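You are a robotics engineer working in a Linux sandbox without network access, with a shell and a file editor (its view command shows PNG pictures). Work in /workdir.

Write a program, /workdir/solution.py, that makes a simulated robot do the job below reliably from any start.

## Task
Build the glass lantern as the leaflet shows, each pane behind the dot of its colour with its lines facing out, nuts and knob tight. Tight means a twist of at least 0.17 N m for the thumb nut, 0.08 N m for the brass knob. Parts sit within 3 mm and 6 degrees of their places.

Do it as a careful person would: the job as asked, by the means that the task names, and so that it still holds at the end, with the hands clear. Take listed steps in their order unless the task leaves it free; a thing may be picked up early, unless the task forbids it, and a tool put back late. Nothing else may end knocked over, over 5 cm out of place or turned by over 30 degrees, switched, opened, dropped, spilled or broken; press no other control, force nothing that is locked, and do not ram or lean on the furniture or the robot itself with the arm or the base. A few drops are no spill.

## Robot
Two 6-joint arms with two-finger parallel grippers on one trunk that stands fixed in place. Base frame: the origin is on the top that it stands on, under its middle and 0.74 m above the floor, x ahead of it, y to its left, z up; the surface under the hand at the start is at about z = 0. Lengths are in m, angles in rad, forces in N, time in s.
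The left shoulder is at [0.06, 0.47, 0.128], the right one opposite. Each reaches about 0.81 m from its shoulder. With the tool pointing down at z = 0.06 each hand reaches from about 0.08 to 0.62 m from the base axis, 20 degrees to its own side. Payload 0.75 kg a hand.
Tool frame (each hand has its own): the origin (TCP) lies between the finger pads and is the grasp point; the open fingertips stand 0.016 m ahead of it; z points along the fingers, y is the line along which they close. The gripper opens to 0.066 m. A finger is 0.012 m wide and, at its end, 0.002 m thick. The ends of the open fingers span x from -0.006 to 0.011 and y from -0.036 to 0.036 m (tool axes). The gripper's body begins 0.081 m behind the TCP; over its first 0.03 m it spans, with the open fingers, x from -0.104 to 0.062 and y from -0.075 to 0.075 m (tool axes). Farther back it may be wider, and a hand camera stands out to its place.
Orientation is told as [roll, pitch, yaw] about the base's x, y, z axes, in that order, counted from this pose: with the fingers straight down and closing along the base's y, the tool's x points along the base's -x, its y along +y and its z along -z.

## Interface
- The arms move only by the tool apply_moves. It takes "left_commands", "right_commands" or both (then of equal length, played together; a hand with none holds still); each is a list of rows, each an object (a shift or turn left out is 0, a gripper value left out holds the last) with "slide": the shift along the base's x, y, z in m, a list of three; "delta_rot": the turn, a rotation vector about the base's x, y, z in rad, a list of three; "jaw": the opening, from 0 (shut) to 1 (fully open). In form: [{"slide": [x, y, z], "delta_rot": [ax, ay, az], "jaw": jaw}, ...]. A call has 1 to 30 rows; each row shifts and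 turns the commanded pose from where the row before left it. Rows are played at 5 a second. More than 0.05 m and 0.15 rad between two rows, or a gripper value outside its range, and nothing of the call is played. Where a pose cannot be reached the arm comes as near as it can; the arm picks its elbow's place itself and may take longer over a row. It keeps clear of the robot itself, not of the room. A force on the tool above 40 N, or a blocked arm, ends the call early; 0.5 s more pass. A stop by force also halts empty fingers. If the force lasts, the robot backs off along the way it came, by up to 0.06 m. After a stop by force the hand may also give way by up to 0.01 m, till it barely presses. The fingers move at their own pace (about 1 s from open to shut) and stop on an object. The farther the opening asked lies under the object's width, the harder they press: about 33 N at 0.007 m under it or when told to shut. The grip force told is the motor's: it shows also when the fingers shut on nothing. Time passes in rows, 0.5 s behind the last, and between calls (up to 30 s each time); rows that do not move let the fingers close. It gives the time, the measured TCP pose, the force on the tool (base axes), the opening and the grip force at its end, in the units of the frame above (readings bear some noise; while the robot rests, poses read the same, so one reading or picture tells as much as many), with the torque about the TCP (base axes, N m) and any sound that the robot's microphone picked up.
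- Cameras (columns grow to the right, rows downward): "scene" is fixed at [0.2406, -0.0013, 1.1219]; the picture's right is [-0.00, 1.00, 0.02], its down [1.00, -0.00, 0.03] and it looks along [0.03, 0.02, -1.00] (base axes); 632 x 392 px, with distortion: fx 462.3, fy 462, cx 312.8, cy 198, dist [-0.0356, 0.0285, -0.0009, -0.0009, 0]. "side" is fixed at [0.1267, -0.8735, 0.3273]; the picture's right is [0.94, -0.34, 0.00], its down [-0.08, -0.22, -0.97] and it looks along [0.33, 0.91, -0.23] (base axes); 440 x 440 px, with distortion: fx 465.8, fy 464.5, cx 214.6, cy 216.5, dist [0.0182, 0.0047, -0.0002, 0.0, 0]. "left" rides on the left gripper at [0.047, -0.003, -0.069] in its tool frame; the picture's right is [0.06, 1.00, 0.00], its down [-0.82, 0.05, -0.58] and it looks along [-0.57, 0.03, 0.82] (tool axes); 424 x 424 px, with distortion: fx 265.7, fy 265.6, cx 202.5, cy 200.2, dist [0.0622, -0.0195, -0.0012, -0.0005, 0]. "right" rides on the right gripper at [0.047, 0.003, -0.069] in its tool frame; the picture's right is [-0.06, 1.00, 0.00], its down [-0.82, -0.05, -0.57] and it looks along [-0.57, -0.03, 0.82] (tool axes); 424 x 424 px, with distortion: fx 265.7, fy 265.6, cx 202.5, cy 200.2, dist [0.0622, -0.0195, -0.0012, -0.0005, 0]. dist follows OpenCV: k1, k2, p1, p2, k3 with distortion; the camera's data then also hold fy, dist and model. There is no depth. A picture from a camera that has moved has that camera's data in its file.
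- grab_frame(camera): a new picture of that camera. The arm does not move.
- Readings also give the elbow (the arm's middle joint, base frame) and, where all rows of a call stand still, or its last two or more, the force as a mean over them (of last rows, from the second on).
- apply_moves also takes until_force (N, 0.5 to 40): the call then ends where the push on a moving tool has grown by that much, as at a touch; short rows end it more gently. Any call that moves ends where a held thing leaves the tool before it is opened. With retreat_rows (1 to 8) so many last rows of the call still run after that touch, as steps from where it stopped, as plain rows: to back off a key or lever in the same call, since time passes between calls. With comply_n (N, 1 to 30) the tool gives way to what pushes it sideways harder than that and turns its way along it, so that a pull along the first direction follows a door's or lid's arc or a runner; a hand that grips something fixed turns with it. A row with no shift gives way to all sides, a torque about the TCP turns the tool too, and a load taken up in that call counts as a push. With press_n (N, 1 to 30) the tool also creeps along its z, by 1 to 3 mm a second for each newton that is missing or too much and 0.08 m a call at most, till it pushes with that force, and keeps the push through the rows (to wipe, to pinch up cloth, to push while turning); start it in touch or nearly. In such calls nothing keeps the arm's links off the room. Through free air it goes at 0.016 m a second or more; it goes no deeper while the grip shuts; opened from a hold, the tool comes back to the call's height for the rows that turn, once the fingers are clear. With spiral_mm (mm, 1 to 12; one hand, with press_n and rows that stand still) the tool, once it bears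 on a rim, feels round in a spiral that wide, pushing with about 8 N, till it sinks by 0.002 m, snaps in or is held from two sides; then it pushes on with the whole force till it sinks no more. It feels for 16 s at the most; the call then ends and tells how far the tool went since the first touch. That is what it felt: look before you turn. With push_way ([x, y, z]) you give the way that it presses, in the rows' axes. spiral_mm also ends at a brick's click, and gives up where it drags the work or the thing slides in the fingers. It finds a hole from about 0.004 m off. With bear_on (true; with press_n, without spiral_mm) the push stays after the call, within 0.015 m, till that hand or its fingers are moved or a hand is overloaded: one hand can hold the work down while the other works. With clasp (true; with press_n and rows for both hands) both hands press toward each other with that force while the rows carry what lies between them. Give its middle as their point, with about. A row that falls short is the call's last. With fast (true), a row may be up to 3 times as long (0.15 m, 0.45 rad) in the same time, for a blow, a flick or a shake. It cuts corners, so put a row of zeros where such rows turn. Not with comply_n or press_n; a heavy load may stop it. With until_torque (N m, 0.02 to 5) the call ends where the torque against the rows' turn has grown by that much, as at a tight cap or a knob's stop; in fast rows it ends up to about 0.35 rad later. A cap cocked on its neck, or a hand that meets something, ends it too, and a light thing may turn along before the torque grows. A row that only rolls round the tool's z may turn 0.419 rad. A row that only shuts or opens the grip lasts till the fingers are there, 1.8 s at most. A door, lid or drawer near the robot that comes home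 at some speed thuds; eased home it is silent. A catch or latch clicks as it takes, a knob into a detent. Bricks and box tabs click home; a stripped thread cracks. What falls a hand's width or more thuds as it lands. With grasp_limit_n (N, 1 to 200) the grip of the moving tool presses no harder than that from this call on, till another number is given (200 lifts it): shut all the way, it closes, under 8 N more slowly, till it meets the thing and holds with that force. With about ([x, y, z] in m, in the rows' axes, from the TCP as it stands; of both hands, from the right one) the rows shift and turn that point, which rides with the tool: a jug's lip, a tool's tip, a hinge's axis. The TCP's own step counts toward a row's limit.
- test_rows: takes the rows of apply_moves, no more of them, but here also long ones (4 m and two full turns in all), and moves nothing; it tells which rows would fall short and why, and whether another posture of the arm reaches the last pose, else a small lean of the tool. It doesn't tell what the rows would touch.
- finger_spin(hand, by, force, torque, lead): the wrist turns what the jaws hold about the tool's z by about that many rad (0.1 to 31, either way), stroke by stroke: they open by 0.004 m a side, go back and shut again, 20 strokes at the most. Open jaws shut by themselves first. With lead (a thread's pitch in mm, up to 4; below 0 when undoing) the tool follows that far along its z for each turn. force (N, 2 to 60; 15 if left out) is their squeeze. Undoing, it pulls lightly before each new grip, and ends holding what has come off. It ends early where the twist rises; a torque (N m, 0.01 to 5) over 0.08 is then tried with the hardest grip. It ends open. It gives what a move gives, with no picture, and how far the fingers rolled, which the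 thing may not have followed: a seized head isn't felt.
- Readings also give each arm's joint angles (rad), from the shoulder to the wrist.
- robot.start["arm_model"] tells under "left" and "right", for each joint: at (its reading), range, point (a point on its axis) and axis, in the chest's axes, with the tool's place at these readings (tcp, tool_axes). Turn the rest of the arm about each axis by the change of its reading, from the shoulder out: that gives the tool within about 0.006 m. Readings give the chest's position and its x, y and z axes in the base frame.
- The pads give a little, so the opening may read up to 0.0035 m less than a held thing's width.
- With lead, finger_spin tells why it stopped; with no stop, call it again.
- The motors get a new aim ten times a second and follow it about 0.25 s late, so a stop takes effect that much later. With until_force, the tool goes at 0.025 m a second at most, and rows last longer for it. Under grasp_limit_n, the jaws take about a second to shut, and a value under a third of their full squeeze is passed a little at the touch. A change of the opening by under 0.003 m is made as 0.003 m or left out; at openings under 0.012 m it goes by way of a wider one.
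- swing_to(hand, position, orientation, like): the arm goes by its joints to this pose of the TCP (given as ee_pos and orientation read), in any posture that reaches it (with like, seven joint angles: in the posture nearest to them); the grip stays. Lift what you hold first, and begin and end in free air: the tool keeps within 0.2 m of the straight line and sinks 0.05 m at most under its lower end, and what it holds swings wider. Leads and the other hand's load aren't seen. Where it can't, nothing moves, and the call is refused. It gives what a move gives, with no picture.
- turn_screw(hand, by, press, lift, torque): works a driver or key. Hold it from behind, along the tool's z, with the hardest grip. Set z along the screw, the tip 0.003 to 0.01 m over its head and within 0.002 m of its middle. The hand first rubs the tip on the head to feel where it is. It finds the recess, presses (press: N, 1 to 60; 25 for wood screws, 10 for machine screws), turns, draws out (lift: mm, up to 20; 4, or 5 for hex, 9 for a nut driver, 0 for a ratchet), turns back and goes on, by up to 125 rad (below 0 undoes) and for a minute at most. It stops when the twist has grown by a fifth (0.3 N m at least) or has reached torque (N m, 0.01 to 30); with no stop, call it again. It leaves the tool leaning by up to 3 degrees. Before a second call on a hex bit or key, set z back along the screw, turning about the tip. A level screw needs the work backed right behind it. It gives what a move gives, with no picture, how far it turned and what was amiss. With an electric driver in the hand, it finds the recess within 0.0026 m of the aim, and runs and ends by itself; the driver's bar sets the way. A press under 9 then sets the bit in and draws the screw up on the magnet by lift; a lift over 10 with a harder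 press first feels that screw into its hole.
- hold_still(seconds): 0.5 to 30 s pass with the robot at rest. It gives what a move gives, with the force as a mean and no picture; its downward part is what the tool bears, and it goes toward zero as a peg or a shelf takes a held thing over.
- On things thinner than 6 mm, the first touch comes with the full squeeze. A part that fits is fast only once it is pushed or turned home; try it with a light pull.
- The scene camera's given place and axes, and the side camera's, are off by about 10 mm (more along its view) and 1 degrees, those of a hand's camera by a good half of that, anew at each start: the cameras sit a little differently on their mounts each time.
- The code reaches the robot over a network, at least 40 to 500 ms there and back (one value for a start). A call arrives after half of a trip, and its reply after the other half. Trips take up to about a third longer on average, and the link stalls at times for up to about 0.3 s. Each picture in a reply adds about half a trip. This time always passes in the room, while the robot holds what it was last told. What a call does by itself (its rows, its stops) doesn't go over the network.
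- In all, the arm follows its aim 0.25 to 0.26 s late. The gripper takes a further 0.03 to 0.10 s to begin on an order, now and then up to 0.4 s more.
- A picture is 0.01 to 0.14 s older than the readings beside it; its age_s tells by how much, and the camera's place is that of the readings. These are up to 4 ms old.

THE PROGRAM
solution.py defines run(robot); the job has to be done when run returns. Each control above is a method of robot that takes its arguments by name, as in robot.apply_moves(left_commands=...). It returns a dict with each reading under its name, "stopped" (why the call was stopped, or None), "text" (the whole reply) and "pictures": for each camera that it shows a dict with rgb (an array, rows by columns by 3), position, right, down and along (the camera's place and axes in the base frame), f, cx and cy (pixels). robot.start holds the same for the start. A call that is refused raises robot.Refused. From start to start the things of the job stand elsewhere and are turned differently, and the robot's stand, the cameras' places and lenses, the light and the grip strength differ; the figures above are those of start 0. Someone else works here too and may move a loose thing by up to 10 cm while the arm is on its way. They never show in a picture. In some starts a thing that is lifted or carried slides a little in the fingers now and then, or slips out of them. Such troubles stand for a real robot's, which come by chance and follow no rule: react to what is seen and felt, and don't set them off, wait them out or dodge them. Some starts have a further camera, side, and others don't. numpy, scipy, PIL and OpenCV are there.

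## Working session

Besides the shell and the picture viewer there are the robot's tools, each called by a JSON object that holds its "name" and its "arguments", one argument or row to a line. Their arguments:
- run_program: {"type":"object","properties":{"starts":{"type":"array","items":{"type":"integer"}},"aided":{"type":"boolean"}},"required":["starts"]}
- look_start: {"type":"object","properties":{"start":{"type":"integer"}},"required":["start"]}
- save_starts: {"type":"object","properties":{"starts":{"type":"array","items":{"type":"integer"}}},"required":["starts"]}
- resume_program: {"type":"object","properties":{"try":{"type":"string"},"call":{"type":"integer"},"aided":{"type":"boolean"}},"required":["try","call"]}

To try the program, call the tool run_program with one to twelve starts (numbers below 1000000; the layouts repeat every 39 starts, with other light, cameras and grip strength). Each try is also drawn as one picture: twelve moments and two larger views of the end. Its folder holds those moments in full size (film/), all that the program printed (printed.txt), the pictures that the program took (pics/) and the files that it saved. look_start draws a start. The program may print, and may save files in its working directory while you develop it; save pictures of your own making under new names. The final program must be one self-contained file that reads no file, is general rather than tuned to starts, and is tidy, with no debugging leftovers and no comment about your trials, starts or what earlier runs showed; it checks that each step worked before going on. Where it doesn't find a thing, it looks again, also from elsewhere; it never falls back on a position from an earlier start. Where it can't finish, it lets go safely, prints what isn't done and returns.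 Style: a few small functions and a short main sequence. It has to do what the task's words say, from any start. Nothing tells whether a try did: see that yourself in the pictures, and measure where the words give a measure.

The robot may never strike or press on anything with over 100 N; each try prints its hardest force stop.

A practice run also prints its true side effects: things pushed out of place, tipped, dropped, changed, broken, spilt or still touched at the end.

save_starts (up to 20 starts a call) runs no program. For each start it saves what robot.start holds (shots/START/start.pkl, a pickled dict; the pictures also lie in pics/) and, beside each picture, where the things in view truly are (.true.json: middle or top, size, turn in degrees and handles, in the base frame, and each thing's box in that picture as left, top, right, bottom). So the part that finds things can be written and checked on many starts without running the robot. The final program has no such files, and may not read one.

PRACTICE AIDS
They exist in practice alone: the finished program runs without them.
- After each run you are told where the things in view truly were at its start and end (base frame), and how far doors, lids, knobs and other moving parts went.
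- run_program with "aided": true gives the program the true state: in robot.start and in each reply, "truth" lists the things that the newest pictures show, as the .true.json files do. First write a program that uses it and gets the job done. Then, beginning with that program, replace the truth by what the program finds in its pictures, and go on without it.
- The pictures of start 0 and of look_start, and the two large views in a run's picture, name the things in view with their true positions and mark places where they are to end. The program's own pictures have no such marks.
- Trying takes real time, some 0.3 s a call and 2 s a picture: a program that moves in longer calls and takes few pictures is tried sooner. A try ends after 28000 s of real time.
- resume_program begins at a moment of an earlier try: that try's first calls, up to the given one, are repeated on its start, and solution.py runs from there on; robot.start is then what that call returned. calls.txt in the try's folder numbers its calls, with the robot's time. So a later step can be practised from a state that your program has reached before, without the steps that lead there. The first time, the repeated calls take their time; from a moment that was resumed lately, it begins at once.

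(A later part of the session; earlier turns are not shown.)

```bash
cd /workdir; cat src/f_bench.py src/g_find.py
```

```text
# ---------------------------------------------------------------- the bench

CELL = 0.002
CELLS = np.dstack(np.meshgrid(np.arange(-0.03, 0.82, CELL), np.arange(-0.64, 0.64, CELL), [0.0], indexing="ij"))
LOW_THINGS = Solid([(x, y, z) for x in (-0.1, 0.9) for y in (-0.9, 0.9) for z in (0, 0.05)])


class Bench:
    """The arms, and all that is known to stand on the table."""

    def __init__(self, robot):
        self.arms = [Arm(robot, "left"), Arm(robot, "right")]
        self.base = Part("base", pose())
        self.parts, self.places, self.dots = [], [], []
        self.stands = [lathe([(0.046, 0), (0.046, 0.05)]), lathe([(0.022, 0), (0.022, 0.6)])]
        self.stands += [lathe([(0.1, 0), (0.1, 0.07), (0.08, 0.1)], arm.shoulder * [1, 1, 0]) for arm in self.arms]
        self.walls = []
        self.clutter = np.ones(CELLS.shape[:2])
        self.surveys = 0
        self.builder = self.watcher = None
        self.mismatch = pose()

    @property
    def fixtures(self):
        return self.stands + self.walls

    def obstacles(self, *without):
        return self.fixtures + solids_of(part for part in self.parts if part not in without)

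    def other(self, arm):
        return self.arms[arm is self.arms[0]]

    def nearer_arm(self, T):
        return min(self.arms, key=lambda arm: arm.span(T[:3, 3]))

    def loose(self, kind):
        return [part for part in self.parts if part.kind == kind and not part.seated]

    def seated(self, kind):
        return [part for part in self.parts if part.kind == kind and part.seated]

    def from_clutter(self, points):
        """How far points on the table are from the holders and from things that are no part of the job."""
        cells = np.moveaxis((points - CELLS[0, 0])[..., :2] / CELL, -1, 0)
        return ndimage.map_coordinates(self.clutter, cells, order=1, mode="nearest")

    def room(self, points, *without):
        """How far points on the table are from anything at all."""
        distances = [solid.distance(points + Z * 0.007) for solid in self.obstacles(*without)]
        return np.min(distances + [self.from_clutter(points)], axis=0)

    def shift_lantern(self, change):
        for part in self.parts:
            if part.seated:
                part.pose = change @ part.pose


def load_of(arm, T, opening):
    """The hand and what it holds, at a pose."""
    held = [solid.at(T @ arm.grip) for solid in arm.held.shape.solids] if arm.held else []
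    return hand(T, opening) + held


def park_pose(arm):
    return pose(arm.shoulder * [1, 1.17, 0] + [0.19, 0, 0.28], tool_axes(0.0))


def route(bench, arm, goal):
    """Corners of a way to the goal that rises, crosses over everything and comes down."""
    other, start, ways = bench.other(arm), arm.tcp, []
    obstacles = bench.obstacles(arm.held) + [LOW_THINGS] + hand(other.tcp, other.opening)
    homeward = (park_pose(arm) - (start + goal) / 2)[:3, 3] * [1, 1, 0]
    for detour, height in itertools.product((0 * X, homeward / 4, homeward / 2, 0.1 * X), (0.1, 0.15, 0.19, 0.23, 0.27, 0.31)):
        corners = [arm.within_reach(lifted(T, max(0, height - T[2, 3]))) for T in (start, goal)]
        if detour.any():
            line = arm.line(*corners)
            corners.insert(1, arm.within_reach(pose(detour) @ line[len(line) // 2]))
        path = [T for pair in zip(corners, corners[1:]) for T in arm.line(*pair)]
        room = 0.03
        for T in path:
            room = gap(load_of(arm, T, OPEN), obstacles, room) if arm.reaches(T) else -1
            if room < 0:
                break
        ways.append((room, corners))
        if room > 0.022:
            break
    room, corners = max(ways, key=lambda way: round(way[0] / 0.003))
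    if room < 0:
        raise Trouble("no free way for the %s arm" % arm.side)
    return corners + [goal] * int(corners[-1][2, 3] > goal[2, 3] + 0.001)


def park(bench, arm):
    if apart(arm.tcp, park_pose(arm)) > 0.05:
        arm.go(*route(bench, arm, park_pose(arm)), opening=None if arm.held else OPEN)


def travel(bench, arm, goal, **options):
    bench.watcher = None
    park(bench, bench.other(arm))
    arm.go(*route(bench, arm, goal), **options)


def first_free(bench, arm, poses, others=()):
    """The first of some poses that the open hand can take with room to spare."""
    obstacles = bench.obstacles() + [LOW_THINGS] + list(others)
    for T in poses:
        if arm.reaches(T) and (arm.wrist(T) + arm.shoulder)[0] > 0.03 and gap(hand(T, OPEN), obstacles) > 0.025:
            return T
    raise Trouble("the %s hand has no room to look from" % arm.side)


# ---------------------------------------------------------------- finding things

Look = collections.namedtuple("Look", "count levels top radius tint share")
LOOKS = {
    "base": Look(1, [0], 0.017, BASE_RADIUS, (-0.12, -0.2, -0.8), 0.6),
    "ring": Look(1, [0.016], RING_HEIGHT, RING_RADIUS, (0.15, -0.05, -0.8), 0.4),
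    "post": Look(6, [0.014], POST_HEIGHT, 0.012, (0.19, -0.03, -1.15), 0.62),
    "pane": Look(6, [0.012], PANE_HEIGHT, 0.003, None, 0.47),
    "cap": Look(1, [0], 0.0075, 0.034, (0.55, 0.3, -0.6), 0.55),
    "candle": Look(1, [0], 0.0485, 0.02, (-0.13, -0.19, 0.2), 0.5),
    "cup": Look(1, [0], 0.032, 0.0235, (-0.06, -0.09, -0.14), 0.33),
    "nut": Look(3, [0, 0.014], 0.012, 0.0125, (0.05, 0.4, -0.15), 0.55),
    "knob": Look(1, [0], 0.02, 0.0125, (0.09, 0.45, -0.35), 0.55),
}
HUES = {"red": -0.1, "orange": 0.95, "yellow": 1.55, "green": 2.2, "blue": -2.05, "purple": -1.2}
LEAFLET = (0.19, 0.42, 0.21)


def wood_tint(view):
    """The tint of the table top in a view: that of the brighter half of what it shows at table level."""
    cells = CELLS[20:260:4, 20:-20:4].reshape(-1, 3)
    uv = view.project(cells[view.shows(cells)])
    if len(uv) < 20:
        uv = np.argwhere(view.unhidden[::8, ::8] > 0.9)[:, ::-1] * 8
    tints = tint_of(sample(view.image, uv[None])[0])
    return np.median(tints[tints[:, 2] >= np.median(tints[:, 2])], axis=0)


class Survey:
    """Views from above, laid over each other on level planes: what is at a plane's height comes out sharp."""

    def __init__(self, views):
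        self.views, self.layers = views, {}
        for view in views:
            view.wood = wood_tint(view)

    def from_above(self, height):
        """For each view: its picture on the plane, and how well it sees each cell."""
        cells = cv2.resize(CELLS, None, fx=0.2, fy=0.2, interpolation=cv2.INTER_AREA) + height * Z
        for view in self.views:
            ray = view.pose[:3, 3] - cells
            weight = 0.09 * ray[..., 2] ** 4 / norm(ray, axis=2) ** 6
            maps = cv2.resize(np.dstack([view.project(cells), weight]).astype(np.float32), CELLS.shape[1::-1])
            yield view, sample(view.image, maps), maps[..., 2] * sample(view.unhidden, maps).clip(0, 1)

    def layer(self, height):
        """The mean grain and the mean tint, against the wood's, on a plane."""
        if height not in self.layers:
            total, weights = 0, 0.02
            for view, image, weight in self.from_above(height):
                total = total + np.dstack([grain_of(image, 0.3), tint_of(image) - view.wood]) * weight[..., None]
                weights = weights + weight
            self.layers[height] = np.split(total / weights[..., None], [2], axis=2)
        return self.layers[height]

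    def covered(self):
        """The cells where the views agree that something other than the bare table is seen."""
        odd, weights = 0, 0.002
        for view, image, weight in self.from_above(0.004):
            red, green, bright = np.moveaxis(cv2.GaussianBlur(tint_of(image) - view.wood, (0, 0), 1), -1, 0)
            odd = odd + weight * ((abs(red - 0.25 * green) > 0.06) | (abs(green - 0.1) > 0.27) | (bright < -0.8))
            weights = weights + weight
        return odd > 0.6 * weights

    def nearest(self, point, count):
        """The views that show a point best."""
        views = [view for view in self.views if view.shows(point[None])[0] and norm(view.pose[:3, 3] - point) < 0.65]
        return sorted(views, key=lambda view: norm((view.pose[:3, 3] - point) * [1.5, 1.5, 1]))[:count]

    def tints(self, points):
        """The tints of some neighbouring points in each of the nearest views."""
        views = [view for view in self.nearest(points.mean(0), 9) if view.shows(points).all()][:5]
        return np.array([tint_of(sample(view.image, view.project(points)[None])[0]) - view.wood for view in views]
                        or [0 * points])


def votes(grain, outline, yaws=(0,)):
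    """For each cell, how much of a level outline lies on edges when its origin is there, and at which yaw."""
    size, maps = int(norm(outline[:, :2], axis=1).max() / CELL) + 2, []
    for yaw in yaws:
        kernels = np.zeros((2, 2 * size + 1, 2 * size + 1), np.float32)
        points, normals = (outline[:, i:i + 3] @ rot(Z * yaw).T for i in (0, 6))
        for (x, y, _), (nx, ny, _) in zip((points / CELL).round().astype(int) + size, normals):
            kernels[:, x, y] += np.array([ny * ny - nx * nx, 2 * nx * ny]) / len(outline)
        maps.append(sum(cv2.filter2D(grain[..., i].copy(), -1, kernels[i], borderType=cv2.BORDER_CONSTANT) for i in (0, 1)))
    return np.max(maps, axis=0), np.array(yaws)[np.argmax(maps, axis=0)]


def disc_mean(image, radius):
    disc = cv2.getStructuringElement(cv2.MORPH_ELLIPSE, (2 * int(radius / CELL) + 1,) * 2).astype(np.float32)
    return cv2.filter2D(image, -1, disc / disc.sum())


def peaks(score, count):
    spots = np.argwhere(score == ndimage.maximum_filter(score, 17))
    return [tuple(spot) for spot in spots[np.argsort(-score[tuple(spots.T)])[:count]]]


def proposals(survey, kind, count):
    """Likely poses of a kind of part, the likeliest first, each with its score."""
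    look, found = LOOKS[kind], []
    for level in look.levels:
        grain, tint = survey.layer(level + look.top)
        if kind == "pane":
            top = np.vstack([segment(side * Y - 0.028 * X, side * Y + 0.028 * X, Y, 28) for side in (0.003, -0.003)])
            score, yaw = votes(grain, top, np.arange(0, np.pi, np.pi / 30))
            score += 0.4 * norm(disc_mean(tint, 0.002)[..., :2], axis=2).clip(0, 0.7)
        else:
            score, yaw = votes(grain, circle(look.radius, 0, 120))
            score -= norm((disc_mean(tint, 0.8 * look.radius) - look.tint) * [1, 0.7, 0.4], axis=2)
        found += [(score[spot], upright(CELLS[spot] + level * Z, yaw[spot])) for spot in peaks(score, count)]
    return sorted(found, key=lambda pair: -pair[0])[:count]


def has_hole(survey, T, top):
    """Whether the middle of a brass part's top is much darker than the rest of it."""
    spots = np.vstack([circle(r, top, 8)[:, :3] for r in (0.0007, 0.002, 0.0035, 0.007)])
    brightness = survey.tints(carry(T, spots))[..., 2]
    return np.median(np.median(brightness[:, 24:], axis=1) - brightness[:, :24].min(1)) > 0.55


def is_clear(survey, T, top):
    """Whether the wood's own colour shows through a part."""
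    red, _, bright = np.median(survey.tints(carry(T, circle(0.014, top, 12)[:, :3])), axis=(0, 1))
    return -0.2 < red < 0.06 and bright > -0.6


def examine(survey, kind, T):
    """Fits a part to the nearest views; gives its pose and the share of its outline that they show."""
    look, part, turns = LOOKS[kind], Part(kind, T), HANDLING[kind].turns
    views = survey.nearest(carry(T, look.top * Z), 4)
    if not views:
        return T, 0
    yaws = {"post": np.arange(12) * np.pi / 6, "ring": np.arange(20) * SIXTH / 20}.get(kind, [0])
    freedom = [0.003, 0.003, 0.002, FIXED, FIXED, 0.2 if turns else FIXED]
    T = max((fit(views, part, T @ upright(0 * Z, yaw), freedom, spans=(4, 3, 2)) for yaw in yaws), key=lambda x: x[1])[0]
    if kind in ("nut", "knob") and has_hole(survey, T, look.top) != (kind == "nut"):
        return T, 0
    if kind == "cup" and not is_clear(survey, T, look.top):
        return T, 0
    return T, np.mean([fit([view], part, T, [0.0015] * 3 + [FIXED] * 3, spans=(3, 2, 2))[1] for view in views])


def find_parts(bench, survey, kind, count):
    """Up to so many parts of a kind that stand where nothing else is known to be."""
    look, found = LOOKS[kind], []
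    for score, T in proposals(survey, kind, 3 * look.count + 6):
        top = carry(T, look.top * Z)
        if score > -0.05 and all(solid.distance(top) > 0.004 for solid in bench.obstacles()):
            if apart(T, bench.base.pose) > BASE_RADIUS:
                T, share = examine(survey, kind, T)
                found += [(share + score / 2, T)] if share > look.share else []
    parts = []
    for _, T in sorted(found, key=lambda pair: -pair[0]):
        if all(apart(T, part.pose) > 0.02 for part in parts):
            parts.append(Part(kind, T))
    return parts[:count]


def name_colours(tints, names):
    """Gives each of the tints another of the names, by its hue."""
    misfit = [[abs(wrap(bearing(tint) - HUES[name])) ** 2 for name in names] for tint in tints]
    return [names[index] for index in linear_sum_assignment(misfit)[1]]


def read_panes(survey, panes, names):
    tops = segment([-0.02, 0, PANE_HEIGHT], [0.02, 0, PANE_HEIGHT], Y, 9)[:, :3]
    tints = [np.median(survey.tints(carry(pane.pose, tops)), axis=(0, 1)) for pane in panes]
    for pane, colour in zip(panes, name_colours(tints, names)):
        pane.colour = colour


def lines_on(view, T):
    """How clearly thin upright lines show near the top of the face that looks along a pane's y axis."""
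    face = np.arange(-0.023, 0.0231, 0.0005)[:, None, None] * X + 0.003 * Y + np.arange(0.076, 0.092, 0.002)[:, None] * Z
    profile = np.log(sample(view.image, view.project(carry(T, face))).clip(0) + 20).mean((1, 2))
    return np.sort(np.abs(profile - ndimage.median_filter(profile, 17, mode="nearest")))[-8:].mean()


def read_dots(survey, base):
    spot = circle(0.003, BASE_TOP, 6)[:, :3]
    tints = [np.median(survey.tints(carry(base.pose, spot + 0.08 * heading(k * SIXTH))), axis=(0, 1)) for k in range(6)]
    return name_colours(tints, COLOURS)


def rod_lengths(survey, base):
    """For each rod, how clearly it goes on above the height of the short ones."""
    scores = np.zeros(6)
    for view, k in itertools.product(survey.views, range(6)):
        stretch = Shape(lambda eye: flanks([(0.003, 0.134), (0.003, 0.141)], eye, 4, at=RODS[k]))
        _, uv, normal, _ = outline_in(view, stretch, base.pose)
        for (u, v), (nx, ny) in zip(uv.round().astype(int), normal):
            scores[k] += view.grain[v, u] @ [nx * nx - ny * ny, 2 * nx * ny]
    return scores


def find_wall(survey):
    """The wall behind the table: the last long straight edge across it."""
    edge = np.vstack([segment(0.25 * side * Y, 0.52 * side * Y, X, 100) for side in (1, -1)])
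    score, yaw = (values[:, len(CELLS[0]) // 2] for values in votes(survey.layer(0)[0], edge, np.arange(-4, 5) * 0.007))
    row = np.argmax(score * (CELLS[:, 0, 0] > 0.62))
    return box((0, 0.1), (-1, 1), (0, 0.7)).at(upright(CELLS[row, 0, 0] * X, yaw[row]))


def find_leaflet(survey):
    """The leaflet's stand, a tent whose foot is a rectangle of white card."""
    depth, width, height = LEAFLET
    grain, tint = survey.layer(0)
    foot = np.vstack([segment(-width / 2 * Y, width / 2 * Y, X, 200)] + [
        segment(side * Y, side * Y + depth * X, Y, 80) for side in (width / 2, -width / 2)])
    score, yaw = votes(grain, foot, np.arange(-0.3, 0.301, 0.015))
    card = cv2.boxFilter((tint[..., 1] < -0.15) * (tint[..., 2] > -0.6) * 1.0, -1, (int(width / CELL), 40), anchor=(-1, 0))
    spot = peaks(score + 0.5 * card, 1)[0]
    tent = Solid([(x, y, z) for x, z in ((0, 0), (depth, 0), (0.65 * depth, height)) for y in (-width / 2, width / 2)])
    return tent.at(upright(CELLS[spot], yaw[spot]))


def find_clutter(bench, survey):
    """For each cell, the distance to whatever else covers the table: holders, and things that are no part of the job."""
    mask = survey.covered()
    for solid in bench.fixtures + solids_of(part for part in bench.parts if part.pose[2, 3] < 0.006):
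        mask[mask] = solid.distance(CELLS[mask] + solid.points[:, 2].min() * Z + 0.001 * Z) > 0.01
    return CELL * ndimage.distance_transform_edt(~ndimage.binary_opening(mask, np.ones((7, 7))))


def survey_poses(arm, round_):
    """Where a hand goes to look over its half of the table; each round looks from somewhat other places."""
    inward = -np.sign(arm.shoulder[1])
    fan = np.array([76, 50, 24, -2]) - 9 * (round_ % 2)
    stations = [(0.42, 0.29, 0, a) for a in fan] + [(0.2, 0.29, 0, a) for a in fan[::-1]] + [(0.47, 0.29, 2.5, a) for a in fan]
    stations += [(0.23, 0.22, 2.7, a) for a in fan[::-1]]
    swing = -0.35 * (round_ % 3)
    return [arm.within_reach(pose(arm.shoulder * [1, 1, 0] + radius * heading(inward * np.radians(angle)) + height * Z,
                                  tool_axes(inward * (np.radians(angle) + turn + swing))))
            for radius, height, turn, angle in stations]


def take_stock(bench):
    """Looks over the whole table, and finds anew every part that is not yet in its place."""
    views = []
    for arm in bench.arms:
        for T in survey_poses(arm, bench.surveys):
            if arm.reaches(T) and gap(hand(T, OPEN), bench.fixtures) > 0.02:
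                travel(bench, arm, T, opening=OPEN)
                views.append(snap(arm))
    bench.surveys += 1
    read_table(bench, Survey(views))


def read_table(bench, survey):
    bench.walls = [find_wall(survey), find_leaflet(survey)]
    bench.parts = [part for part in bench.parts if part.seated]
    for kind, look in LOOKS.items():
        if len(bench.seated(kind)) < look.count:
            bench.parts += find_parts(bench, survey, kind, look.count - len(bench.seated(kind)))
    if bench.loose("pane"):
        taken = [pane.colour for pane in bench.seated("pane")]
        read_panes(survey, bench.loose("pane"), [colour for colour in COLOURS if colour not in taken])
    bench.clutter = find_clutter(bench, survey)
```

```bash
cd /workdir; cat src/h_handle.py src/i_base.py
```

```text
# ---------------------------------------------------------------- taking and setting down

Handling = collections.namedtuple("Handling", "width spare height depth force turns play")
HANDLING = {
    "cup": Handling(0.05, 0.006, 0.028, 0.013, 20, 0, 0.001),
    "candle": Handling(0.04, 0.012, 0.044, 0.01, 20, 0, 0.001),
    "post": Handling(0.024, 0.014, 0.1, 0, 26, 1, 0.0008),
    "pane": Handling(0.006, 0.012, 0.091, 0, 26, 1, 0.0005),
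    "ring": Handling(0.058, 0.008, 0.014, 0, 33, 6, 0.0008),
    "nut": Handling(0.025, 0.014, 0.008, 0.011, 20, 0, 0.0008),
    "cap": Handling(0.052, 0.014, 0.027, 0.005, 26, 0, 0.0008),
    "knob": Handling(0.025, 0.014, 0.017, 0.007, 20, 0, 0.0008),
}
Plan = collections.namedtuple("Plan", "cost arm part hold seat")
FIXED = 1e-5


def hold_of(kind, azimuth, lean=0.0):
    """The tool's pose in the frame of a part that it grips across the middle."""
    handling = HANDLING[kind]
    return pose(handling.height * Z, tool_axes(azimuth, tipping(azimuth, lean))) @ pose(-handling.depth * Z)


def holds(kind, straight):
    """The holds by which a part can be taken, each with how awkward it is."""
    if kind == "ring":
        middle = (RING_RADIUS + RING_BORE) / 2
        return [(0, pose(middle * heading(k * SIXTH)) @ hold_of(kind, k * SIXTH + side * np.pi / 2))
                for k in range(6) for side in (1, -1)]
    azimuths, drops = ((0, np.pi), (0, 0.006, 0.012)) if kind == "pane" else (np.arange(24) * np.pi / 12, (0,))
    leans, dread = (0,) if straight else np.arange(-4, 5) * 0.12, 1 if HANDLING[kind].turns else 2
    return [(dread * abs(lean) + 2 * max(0, lean - 0.24), lifted(hold_of(kind, azimuth, lean), -drop))
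            for azimuth, lean, drop in itertools.product(azimuths, leans, drops)]


def strain(arm, T, rise, slack=0.02):
    """How hard it is for an arm to bring its tool down to a pose from above, where it may fall short by the slack."""
    top = lifted(T, rise)
    excess = norm(arm.wrist(top)) - WRIST_REACH
    if excess > slack or not arm.reaches(T) or not arm.reaches(arm.within_reach(top)):
        return np.inf
    twist = np.abs(arm.readings_for(T)[[3, 5]])
    return 20 * max(0, excess + 0.012) + 0.02 * twist.sum() + 2 * max(0, twist[1] - 2.6)


def crowding(bench, part, T, opening):
    """How near the hand comes to other things at a pose."""
    room = gap(hand(T, opening), bench.obstacles(part), 0.015)
    tips = carry(T, np.outer([1, -1], (opening / 2 + 0.003) * Y) + 0.016 * Z)
    on_table = tips[0, 2] < 0.012
    return np.inf if room < 0.001 else 40 * (0.015 - room + on_table * max(0, 0.015 - bench.from_clutter(tips).min()))


def remembered(function):
    """Keeps the results of a function of an arm and a pose."""
    known = {}

    def wrapper(arm, T):
        key = arm, (T.round(4) + 0.0).tobytes()
        return known[key] if key in known else known.setdefault(key, function(arm, T))
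    return wrapper


def plan(bench, part, seat, rise, straight=False):
    """The easiest way for one arm to take a part and to set it on a seat, in any of its equal turns."""
    handling, options, best = HANDLING[part.kind], [], Plan(np.inf, *[None] * 4)
    turns = handling.turns or 24
    seats = [seat @ upright(0 * Z, k * 2 * np.pi / turns) for k in range(turns)]
    strain_there = remembered(lambda arm, T: strain(arm, T, rise, 0.002 if straight else 0.03))
    crowding_here = remembered(lambda _, T: crowding(bench, part, T, min(OPEN, handling.width + 0.022)))
    crowding_there = remembered(lambda _, T: crowding(bench, part, T, handling.width + handling.spare))
    for arm, (awkward, hold) in itertools.product(bench.arms, holds(part.kind, straight)):
        cost = awkward + strain(arm, part.pose @ hold, 0.03)
        if cost < np.inf:
            options += [Plan(cost + strain_there(arm, seat @ hold), arm, part, hold, seat) for seat in seats]
    for way in sorted(options, key=lambda option: option.cost):
        if way.cost >= best.cost:
            break
        cost = way.cost + crowding_here(None, part.pose @ way.hold) + crowding_there(None, way.seat @ way.hold)
        if cost < best.cost:
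            best = way._replace(cost=cost)
    return best


def refit(bench, views, part, freedom, frame=None, reach=(0, 0, 0), starts=()):
    """The pose that fits the views best, of those near the part's own and within reach of the starts."""
    others = solids_of(other for other in bench.parts if other is not part)
    best = fit(views, part, part.pose, freedom, frame, (5, 3, 2, 2), others)[:2]
    if best[1] < 0.8:
        for T in [T for start in starts for T in scan(views, part.shape, start, reach, others, 3)]:
            T, share, _ = fit(views, part, T, freedom, frame, (5, 3, 2, 2), others)
            if share > best[1] + 0.12:
                best = T, share - 0.1
    return best


def see_standing(bench, arm, part, reach=0.004):
    """Corrects the pose of a part that stands upright; gives the share of its outline that was found."""
    freedom = [0.003] * 3 + [FIXED, FIXED, 0.1 if HANDLING[part.kind].turns else FIXED]
    upward = min(reach, 0.006 + np.ptp(LOOKS[part.kind].levels))
    part.pose, share = refit(bench, [snap(arm)], part, freedom, None, [reach, reach, upward], [part.pose])
    return share


def in_fingers(arm):
    """The held part as a body, which most easily swings about the line between the pads."""
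    part = arm.held
    frame = pose(arm.tcp[:3, 3], part.pose[:3, :3] @ rot(Z * bearing(arm.grip[1, :3])))
    turn = {"post": 0.04, "ring": 0.04, "pane": 0.005}.get(part.kind, FIXED)
    return Body([part], frame, [0.0007, 0.0015, 0.0015, 0.025, 0.009, turn])


def see_held(bench, arm, views, swings=(0, -0.06, 0.06)):
    """Corrects the pose of the part in the fingers; gives the share of its outline that was found."""
    (part,), frame, freedom = in_fingers(arm)
    starts = [turned_about(part.pose, frame[:3, 3], angle * frame[:3, 0]) for angle in swings]
    part.pose, share = refit(bench, views, part, freedom, frame, [0.003, 0.003, 0.008], starts)
    arm.grip = inv(arm.tcp) @ part.pose
    return share


def is_holding(arm, kind):
    return abs(arm.opening - HANDLING[kind].width + 0.0015) < 0.0035


def close_in(bench, arm, part, hold, heights, see, force):
    """Brings the open fingers round a part, seeing it anew at each of the heights, and shuts them."""
    for height in heights:
        arm.go(arm.within_reach(lifted(part.pose @ hold, height)), stride=0.01)
        see(bench, arm, part)
        if norm((part.pose @ hold - arm.tcp)[:3, 3]) < 0.002:
            break
    arm.jaws(0, force)
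    if not is_holding(arm, part.kind):
        raise Trouble("the fingers missed the " + part.kind)
    arm.held, arm.grip = part, inv(arm.tcp) @ part.pose
    arm.grip[1, 3] = inv(hold)[1, 3]


def rise(arm, height):
    start = arm.tcp
    arm.go(*[arm.within_reach(lifted(start, share * height)) for share in (0.5, 1)], stride=0.012)


def take(bench, way):
    """Grips a part, lifts it clear and measures how it sits in the fingers."""
    arm, part = way.arm, way.part
    opening = min(OPEN, HANDLING[part.kind].width + 0.022)
    travel(bench, arm, arm.within_reach(lifted(part.pose @ way.hold, 0.05)), opening=opening)
    if see_standing(bench, arm, part, 0.015) < LOOKS[part.kind].share:
        raise Trouble("the %s is no longer where it was seen" % part.kind)
    close_in(bench, arm, part, way.hold, (0.022, 0, 0, 0), see_standing, HANDLING[part.kind].force)
    rise(arm, 0.06)
    see_held(bench, arm, [snap(arm)])


def carrying(arm, seat, height, entry):
    """The tool pose that has the held part over its seat, tipped about the mouth of its guide if out of reach."""
    return arm.within_reach(lifted(seat, height) @ inv(arm.grip), carry(seat, entry * Z))


def offset_of(part, seat):
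    """Where a part's origin is in the frame of its seat, and how far it is turned."""
    local = inv(seat) @ part.pose
    turns = HANDLING[part.kind].turns
    return local[:3, 3], wrap(bearing(local[:3, 0]), 2 * np.pi / turns) if turns else 0.0


def sink(arm, depth, stride=0.002):
    """Lowers the tool from where it is, with no sideways correction."""
    start = arm.tcp
    steps = np.linspace(0, depth, 2 + int(abs(depth) / stride))[1:]
    arm.follow([lifted(start, -step) for step in steps], learn=0)


def let_go(arm):
    handling = HANDLING[arm.held.kind]
    arm.held = None
    arm.jaws(handling.width + handling.spare)


def set_down(bench, arm, seat):
    """Stands the held part on the table."""
    part = arm.held
    travel(bench, arm, carrying(arm, seat, 0.05, 0))
    see_held(bench, arm, [snap(arm)])
    arm.go(carrying(arm, seat, 0.008, 0), stride=0.01)
    sink(arm, offset_of(part, seat)[0][2] + 0.006)
    let_go(arm)
    rise(arm, 0.045)
    part.pose = upright(part.pose[:3, 3], bearing(part.pose[:3, 0]))
    if see_standing(bench, arm, part) < LOOKS[part.kind].share:
        raise Trouble("the %s did not stay where it was set down" % part.kind)


def free_spots(bench, part, cost_of):
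    """Places on the table with room for a part, the best first."""
    spots = CELLS[70:320:8, 90:-90:8].reshape(-1, 3)
    room = bench.room(spots, part) - part.radius
    headroom = np.min([solid.distance(spots + 0.11 * Z) for solid in bench.obstacles(part)], axis=0)
    cost = cost_of(spots) + 10 * (0.05 - room).clip(0) + 3 * (0.12 - headroom).clip(0) + 0.3 * norm(spots - part.pose[:3, 3], axis=1)
    return [pose(spots[index]) for index in np.argsort(cost) if room[index] > 0.015]


def put_away(bench, arm):
    """Stands the held part on the nearest free place."""
    for spot in free_spots(bench, arm.held, lambda spots: 0):
        spot = spot @ upright(0 * Z, bearing(arm.held.pose[:3, 0]))
        if strain(arm, spot @ inv(arm.grip), 0.05) < np.inf:
            return set_down(bench, arm, spot)
    raise Trouble("there is no place to put the %s down" % arm.held.kind)


def shift_part(bench, part, cost_of, suits=lambda spot: True):
    """Moves a part to a free place on the table."""
    for spot in free_spots(bench, part, cost_of)[:40:2]:
        way = plan(bench, part, spot, 0.03)
        if way.arm and suits(spot):
            take(bench, way)
            return set_down(bench, way.arm, way.seat)
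    raise Trouble("there is no place to move the %s to" % part.kind)


# ---------------------------------------------------------------- the base: finding it, and bringing it within reach

STUDIES = [(0, 0, 0.3, 0.3), (0, 0, 0.6, 0.36), (1.4, 0, 0.3, 0.28), (-1.4, 0, 0.3, 0.28), (0, 0, 0, 0.25),
           (2.6, 0, 0.6, 0.28), (0.7, 1.2, 0.45, 0.27), (-0.7, -1.2, 0.45, 0.27)]
BASE_REACH = {"left": 0.535, "right": 0.465}
PULL_HEIGHT = 0.068
LANTERN_FREEDOM = [0.002, 0.002, 0.002, FIXED, FIXED, 0.01]


def spot_base(view, guess):
    """The base's pose as one view tells it, the share of its outline that was found and the information matrix."""
    base, freedom = Part("base", guess), [0.02] * 3 + [0.1] * 3
    best = fit([view], base, guess, freedom)
    if best[1] < 0.85:
        for (_, T), turn in itertools.product(proposals(Survey([view]), "base", 3), np.arange(-3, 3) * SIXTH / 6):
            start = upright(T[:3, 3], bearing(guess[:3, 0]) + turn)
            best = max(best, fit([view], base, start, freedom, spans=(14, 8, 5, 3, 2, 2)), key=lambda x: x[1])
    T, share, information = best
    return T, share * (len(outline_in(view, base.shape, T)[0]) > 110), information


def study_pose(arm, base, azimuth, towards, lean, distance):
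    target = carry(base.pose, BASE_TOP * Z)
    radial = arm.radial(target)
    T = viewpoint(arm, target, radial + azimuth, tipping(radial + towards, lean), distance)
    return arm.within_reach(lifted(T, max(0, 0.175 - T[2, 3])))


def find_base(bench):
    """Looks for the base from one place after another."""
    for arm in bench.arms:
        stations = [study_pose(arm, bench.base, *STUDIES[0])] * (bench.base in bench.parts)
        for T in stations + [survey_poses(arm, bench.surveys)[index] for index in (0, 7, 1, 8, 9, 6, 2)]:
            travel(bench, arm, T, opening=OPEN)
            T, share, _ = spot_base(snap(arm), bench.base.pose)
            if share > LOOKS["base"].share:
                bench.parts += [bench.base] * (bench.base not in bench.parts)
                return bench.shift_lantern(upright(T[:3, 3] * [1, 1, 0], bearing(T[:3, 0])) @ inv(bench.base.pose))
    raise Trouble("the base is nowhere to be seen")


def study_base(bench):
    """Calibrates both arms on the base, and reads which rods are long and which dot is where."""
    base, views = bench.base, []
    bench.places.append(base.pose)
    for arm, study in itertools.product(bench.arms, STUDIES):
        T = study_pose(arm, base, *study)
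        if arm.reaches(T) and gap(hand(T, OPEN), bench.fixtures) > 0.015:
            travel(bench, arm, T, opening=OPEN)
            view = snap(arm)
            T, share, information = spot_base(view, base.pose)
            if share > LOOKS["base"].share:
                if apart(T, base.pose) > (0.025 if len(arm.sightings) > 2 else 0.07):
                    raise Trouble("the base has moved")
                record_sighting(arm, view, T, information, len(bench.places) - 1)
                calibrate(bench.arms, bench.places)
                base.pose = bench.places[-1]
                views.append((arm, view))
    if min(sum(owner is arm for owner, _ in views) for arm in bench.arms) < 4:
        raise Trouble("the base was not seen well enough")
    for arm, view in views:
        view.pose = arm.forward(arm.joints(view.told @ inv(arm.bracket)) + arm.offsets) @ arm.mount
        view.blinds = fingers(inv(arm.mount), OPEN)
    survey = Survey([view for _, view in views])
    if rod_lengths(survey, base) @ np.sign(np.array(ROD_TOPS) - np.mean(ROD_TOPS)) < 0:
        base.pose = base.pose @ upright(0 * Z, SIXTH)
    bench.dots = read_dots(survey, base)


def overreach(bench, spots):
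    """How much farther from the shoulders the base would stand at these spots than is good for building on it."""
    return sum((arm.span(spots) - BASE_REACH[arm.side]).clip(0) for arm in bench.arms)


def lane_for(bench):
    """Points along the best way for the base, to a place where both arms reach all over it."""
    start = bench.base.pose[:3, 3] * [1, 1, 0]
    movable = [part for part in bench.parts if part.pose[2, 3] < 0.006]
    ends = CELLS[95:155:2, 285:335].reshape(-1, 1, 1, 3)
    share = np.linspace(0, 1, 21)[:, None]
    bends = np.linspace(-0.04, 0.04, 5)[:, None, None] * Y * np.minimum(1, norm(ends - start, axis=-1, keepdims=True) / 0.15)
    lanes = start + share * (ends - start) + bends * np.sin(np.pi * share)
    room = bench.room(lanes, *movable) - BASE_RADIUS
    squeeze = 0.3 * (0.015 - room).clip(0) + 3 * (0.004 - room).clip(0)
    pole = (0.18 - norm(ends[:, 0], axis=-1)).clip(0)
    cost = (overreach(bench, ends[:, 0]) + (squeeze - squeeze[..., :1]).max(-1) + pole
            + 0.05 * norm(np.diff(lanes, axis=2), axis=-1).sum(-1))
    return lanes[np.unravel_index(np.argmin(cost), cost.shape)]


def clear_lane(bench, lane):
    """Moves the loose parts that stand in the base's way aside."""
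    def from_lane(spots):
        return norm(spots[..., None, :2] - lane[:, :2], axis=-1).min(-1) - BASE_RADIUS

    for part in bench.parts:
        near = from_lane(part.pose[:3, 3])
        behind = near > apart(part.pose, bench.base.pose) - BASE_RADIUS - 0.002
        if not part.seated and part.pose[2, 3] < 0.006 and near < part.radius + 0.02 and not behind:
            owner = bench.nearer_arm(part.pose)
            shift_part(bench, part, lambda spots: 20 * (part.radius + 0.06 - from_lane(spots)).clip(0)
                       + 5 * (owner.span(spots) - 0.53).clip(0))


def pull_base(bench, shift):
    """Slides the base over the table by the rod that leads the way, gripped low so that nothing tips."""
    base, options = bench.base, []
    for arm, rod, side, skew in itertools.product(bench.arms, RODS, (1, -1), (0, -0.25, 0.25)):
        astray = abs(wrap(bearing(base.pose[:3, :3] @ rod) - bearing(shift)))
        T = pose(carry(base.pose, rod + PULL_HEIGHT * Z), tool_axes(bearing(shift) + side * np.pi / 2 + skew))
        if astray < SIXTH:
            cost = sum(strain(arm, G, 0.1) for G in (T, pose(shift) @ T)) + crowding(bench, base, pose(shift) @ T, 0.026)
            options.append((cost + 2 * astray + abs(skew) + crowding(bench, None, T, 0.026), arm, inv(base.pose) @ T))
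    cost, arm, hold = min(options, key=lambda option: option[0])
    if cost == np.inf:
        raise Trouble("no hand can get at the base's rods")
    travel(bench, arm, arm.within_reach(lifted(base.pose @ hold, 0.11), carry(base.pose @ hold, 0.075 * -Z)), opening=0.026)
    for height in (0.075, 0.035, 0):
        base.pose, share = refit(bench, [snap(arm)], base, LANTERN_FREEDOM, None, [0.008] * 3, [base.pose])
        if share < 0.5:
            raise Trouble("the base is no longer where it was seen")
        arm.go(arm.within_reach(lifted(base.pose @ hold, height)), stride=0.012)
    arm.jaws(0, 33)
    start, lag = arm.tcp, np.zeros(3)
    for share in (0.4, 1):
        arm.go(pose(share * shift + lag) @ start, stride=0.008, learn=0)
        lag = 0.8 * (share * shift + (start - arm.tcp)[:3, 3]) * [1, 1, 0]
    arm.relax()
    bench.shift_lantern(pose((arm.tcp - start)[:3, 3] * [1, 1, 0]))
    arm.jaws(0.03)
    rise(arm, 0.11)


def place_base(bench):
    """Step one: the base stands where both arms reach it, and both are calibrated on it there."""
    find_base(bench)
    study_base(bench)
    take_stock(bench)
    for pulls in range(7):
        lane = lane_for(bench)
        if norm(lane[-1] - lane[0]) < 0.012 or overreach(bench, lane[0]) < overreach(bench, lane[-1]) + 0.005:
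            break
        clear_lane(bench, lane)
        ahead = lane[norm(lane - lane[0], axis=1) < 0.08][-1]
        pull_base(bench, ahead - lane[0])
        find_base(bench)
    if pulls:
        study_base(bench)
        take_stock(bench)
    bench.base.shape = Shape(rods_outline, *SHAPES["base"].solids)
```

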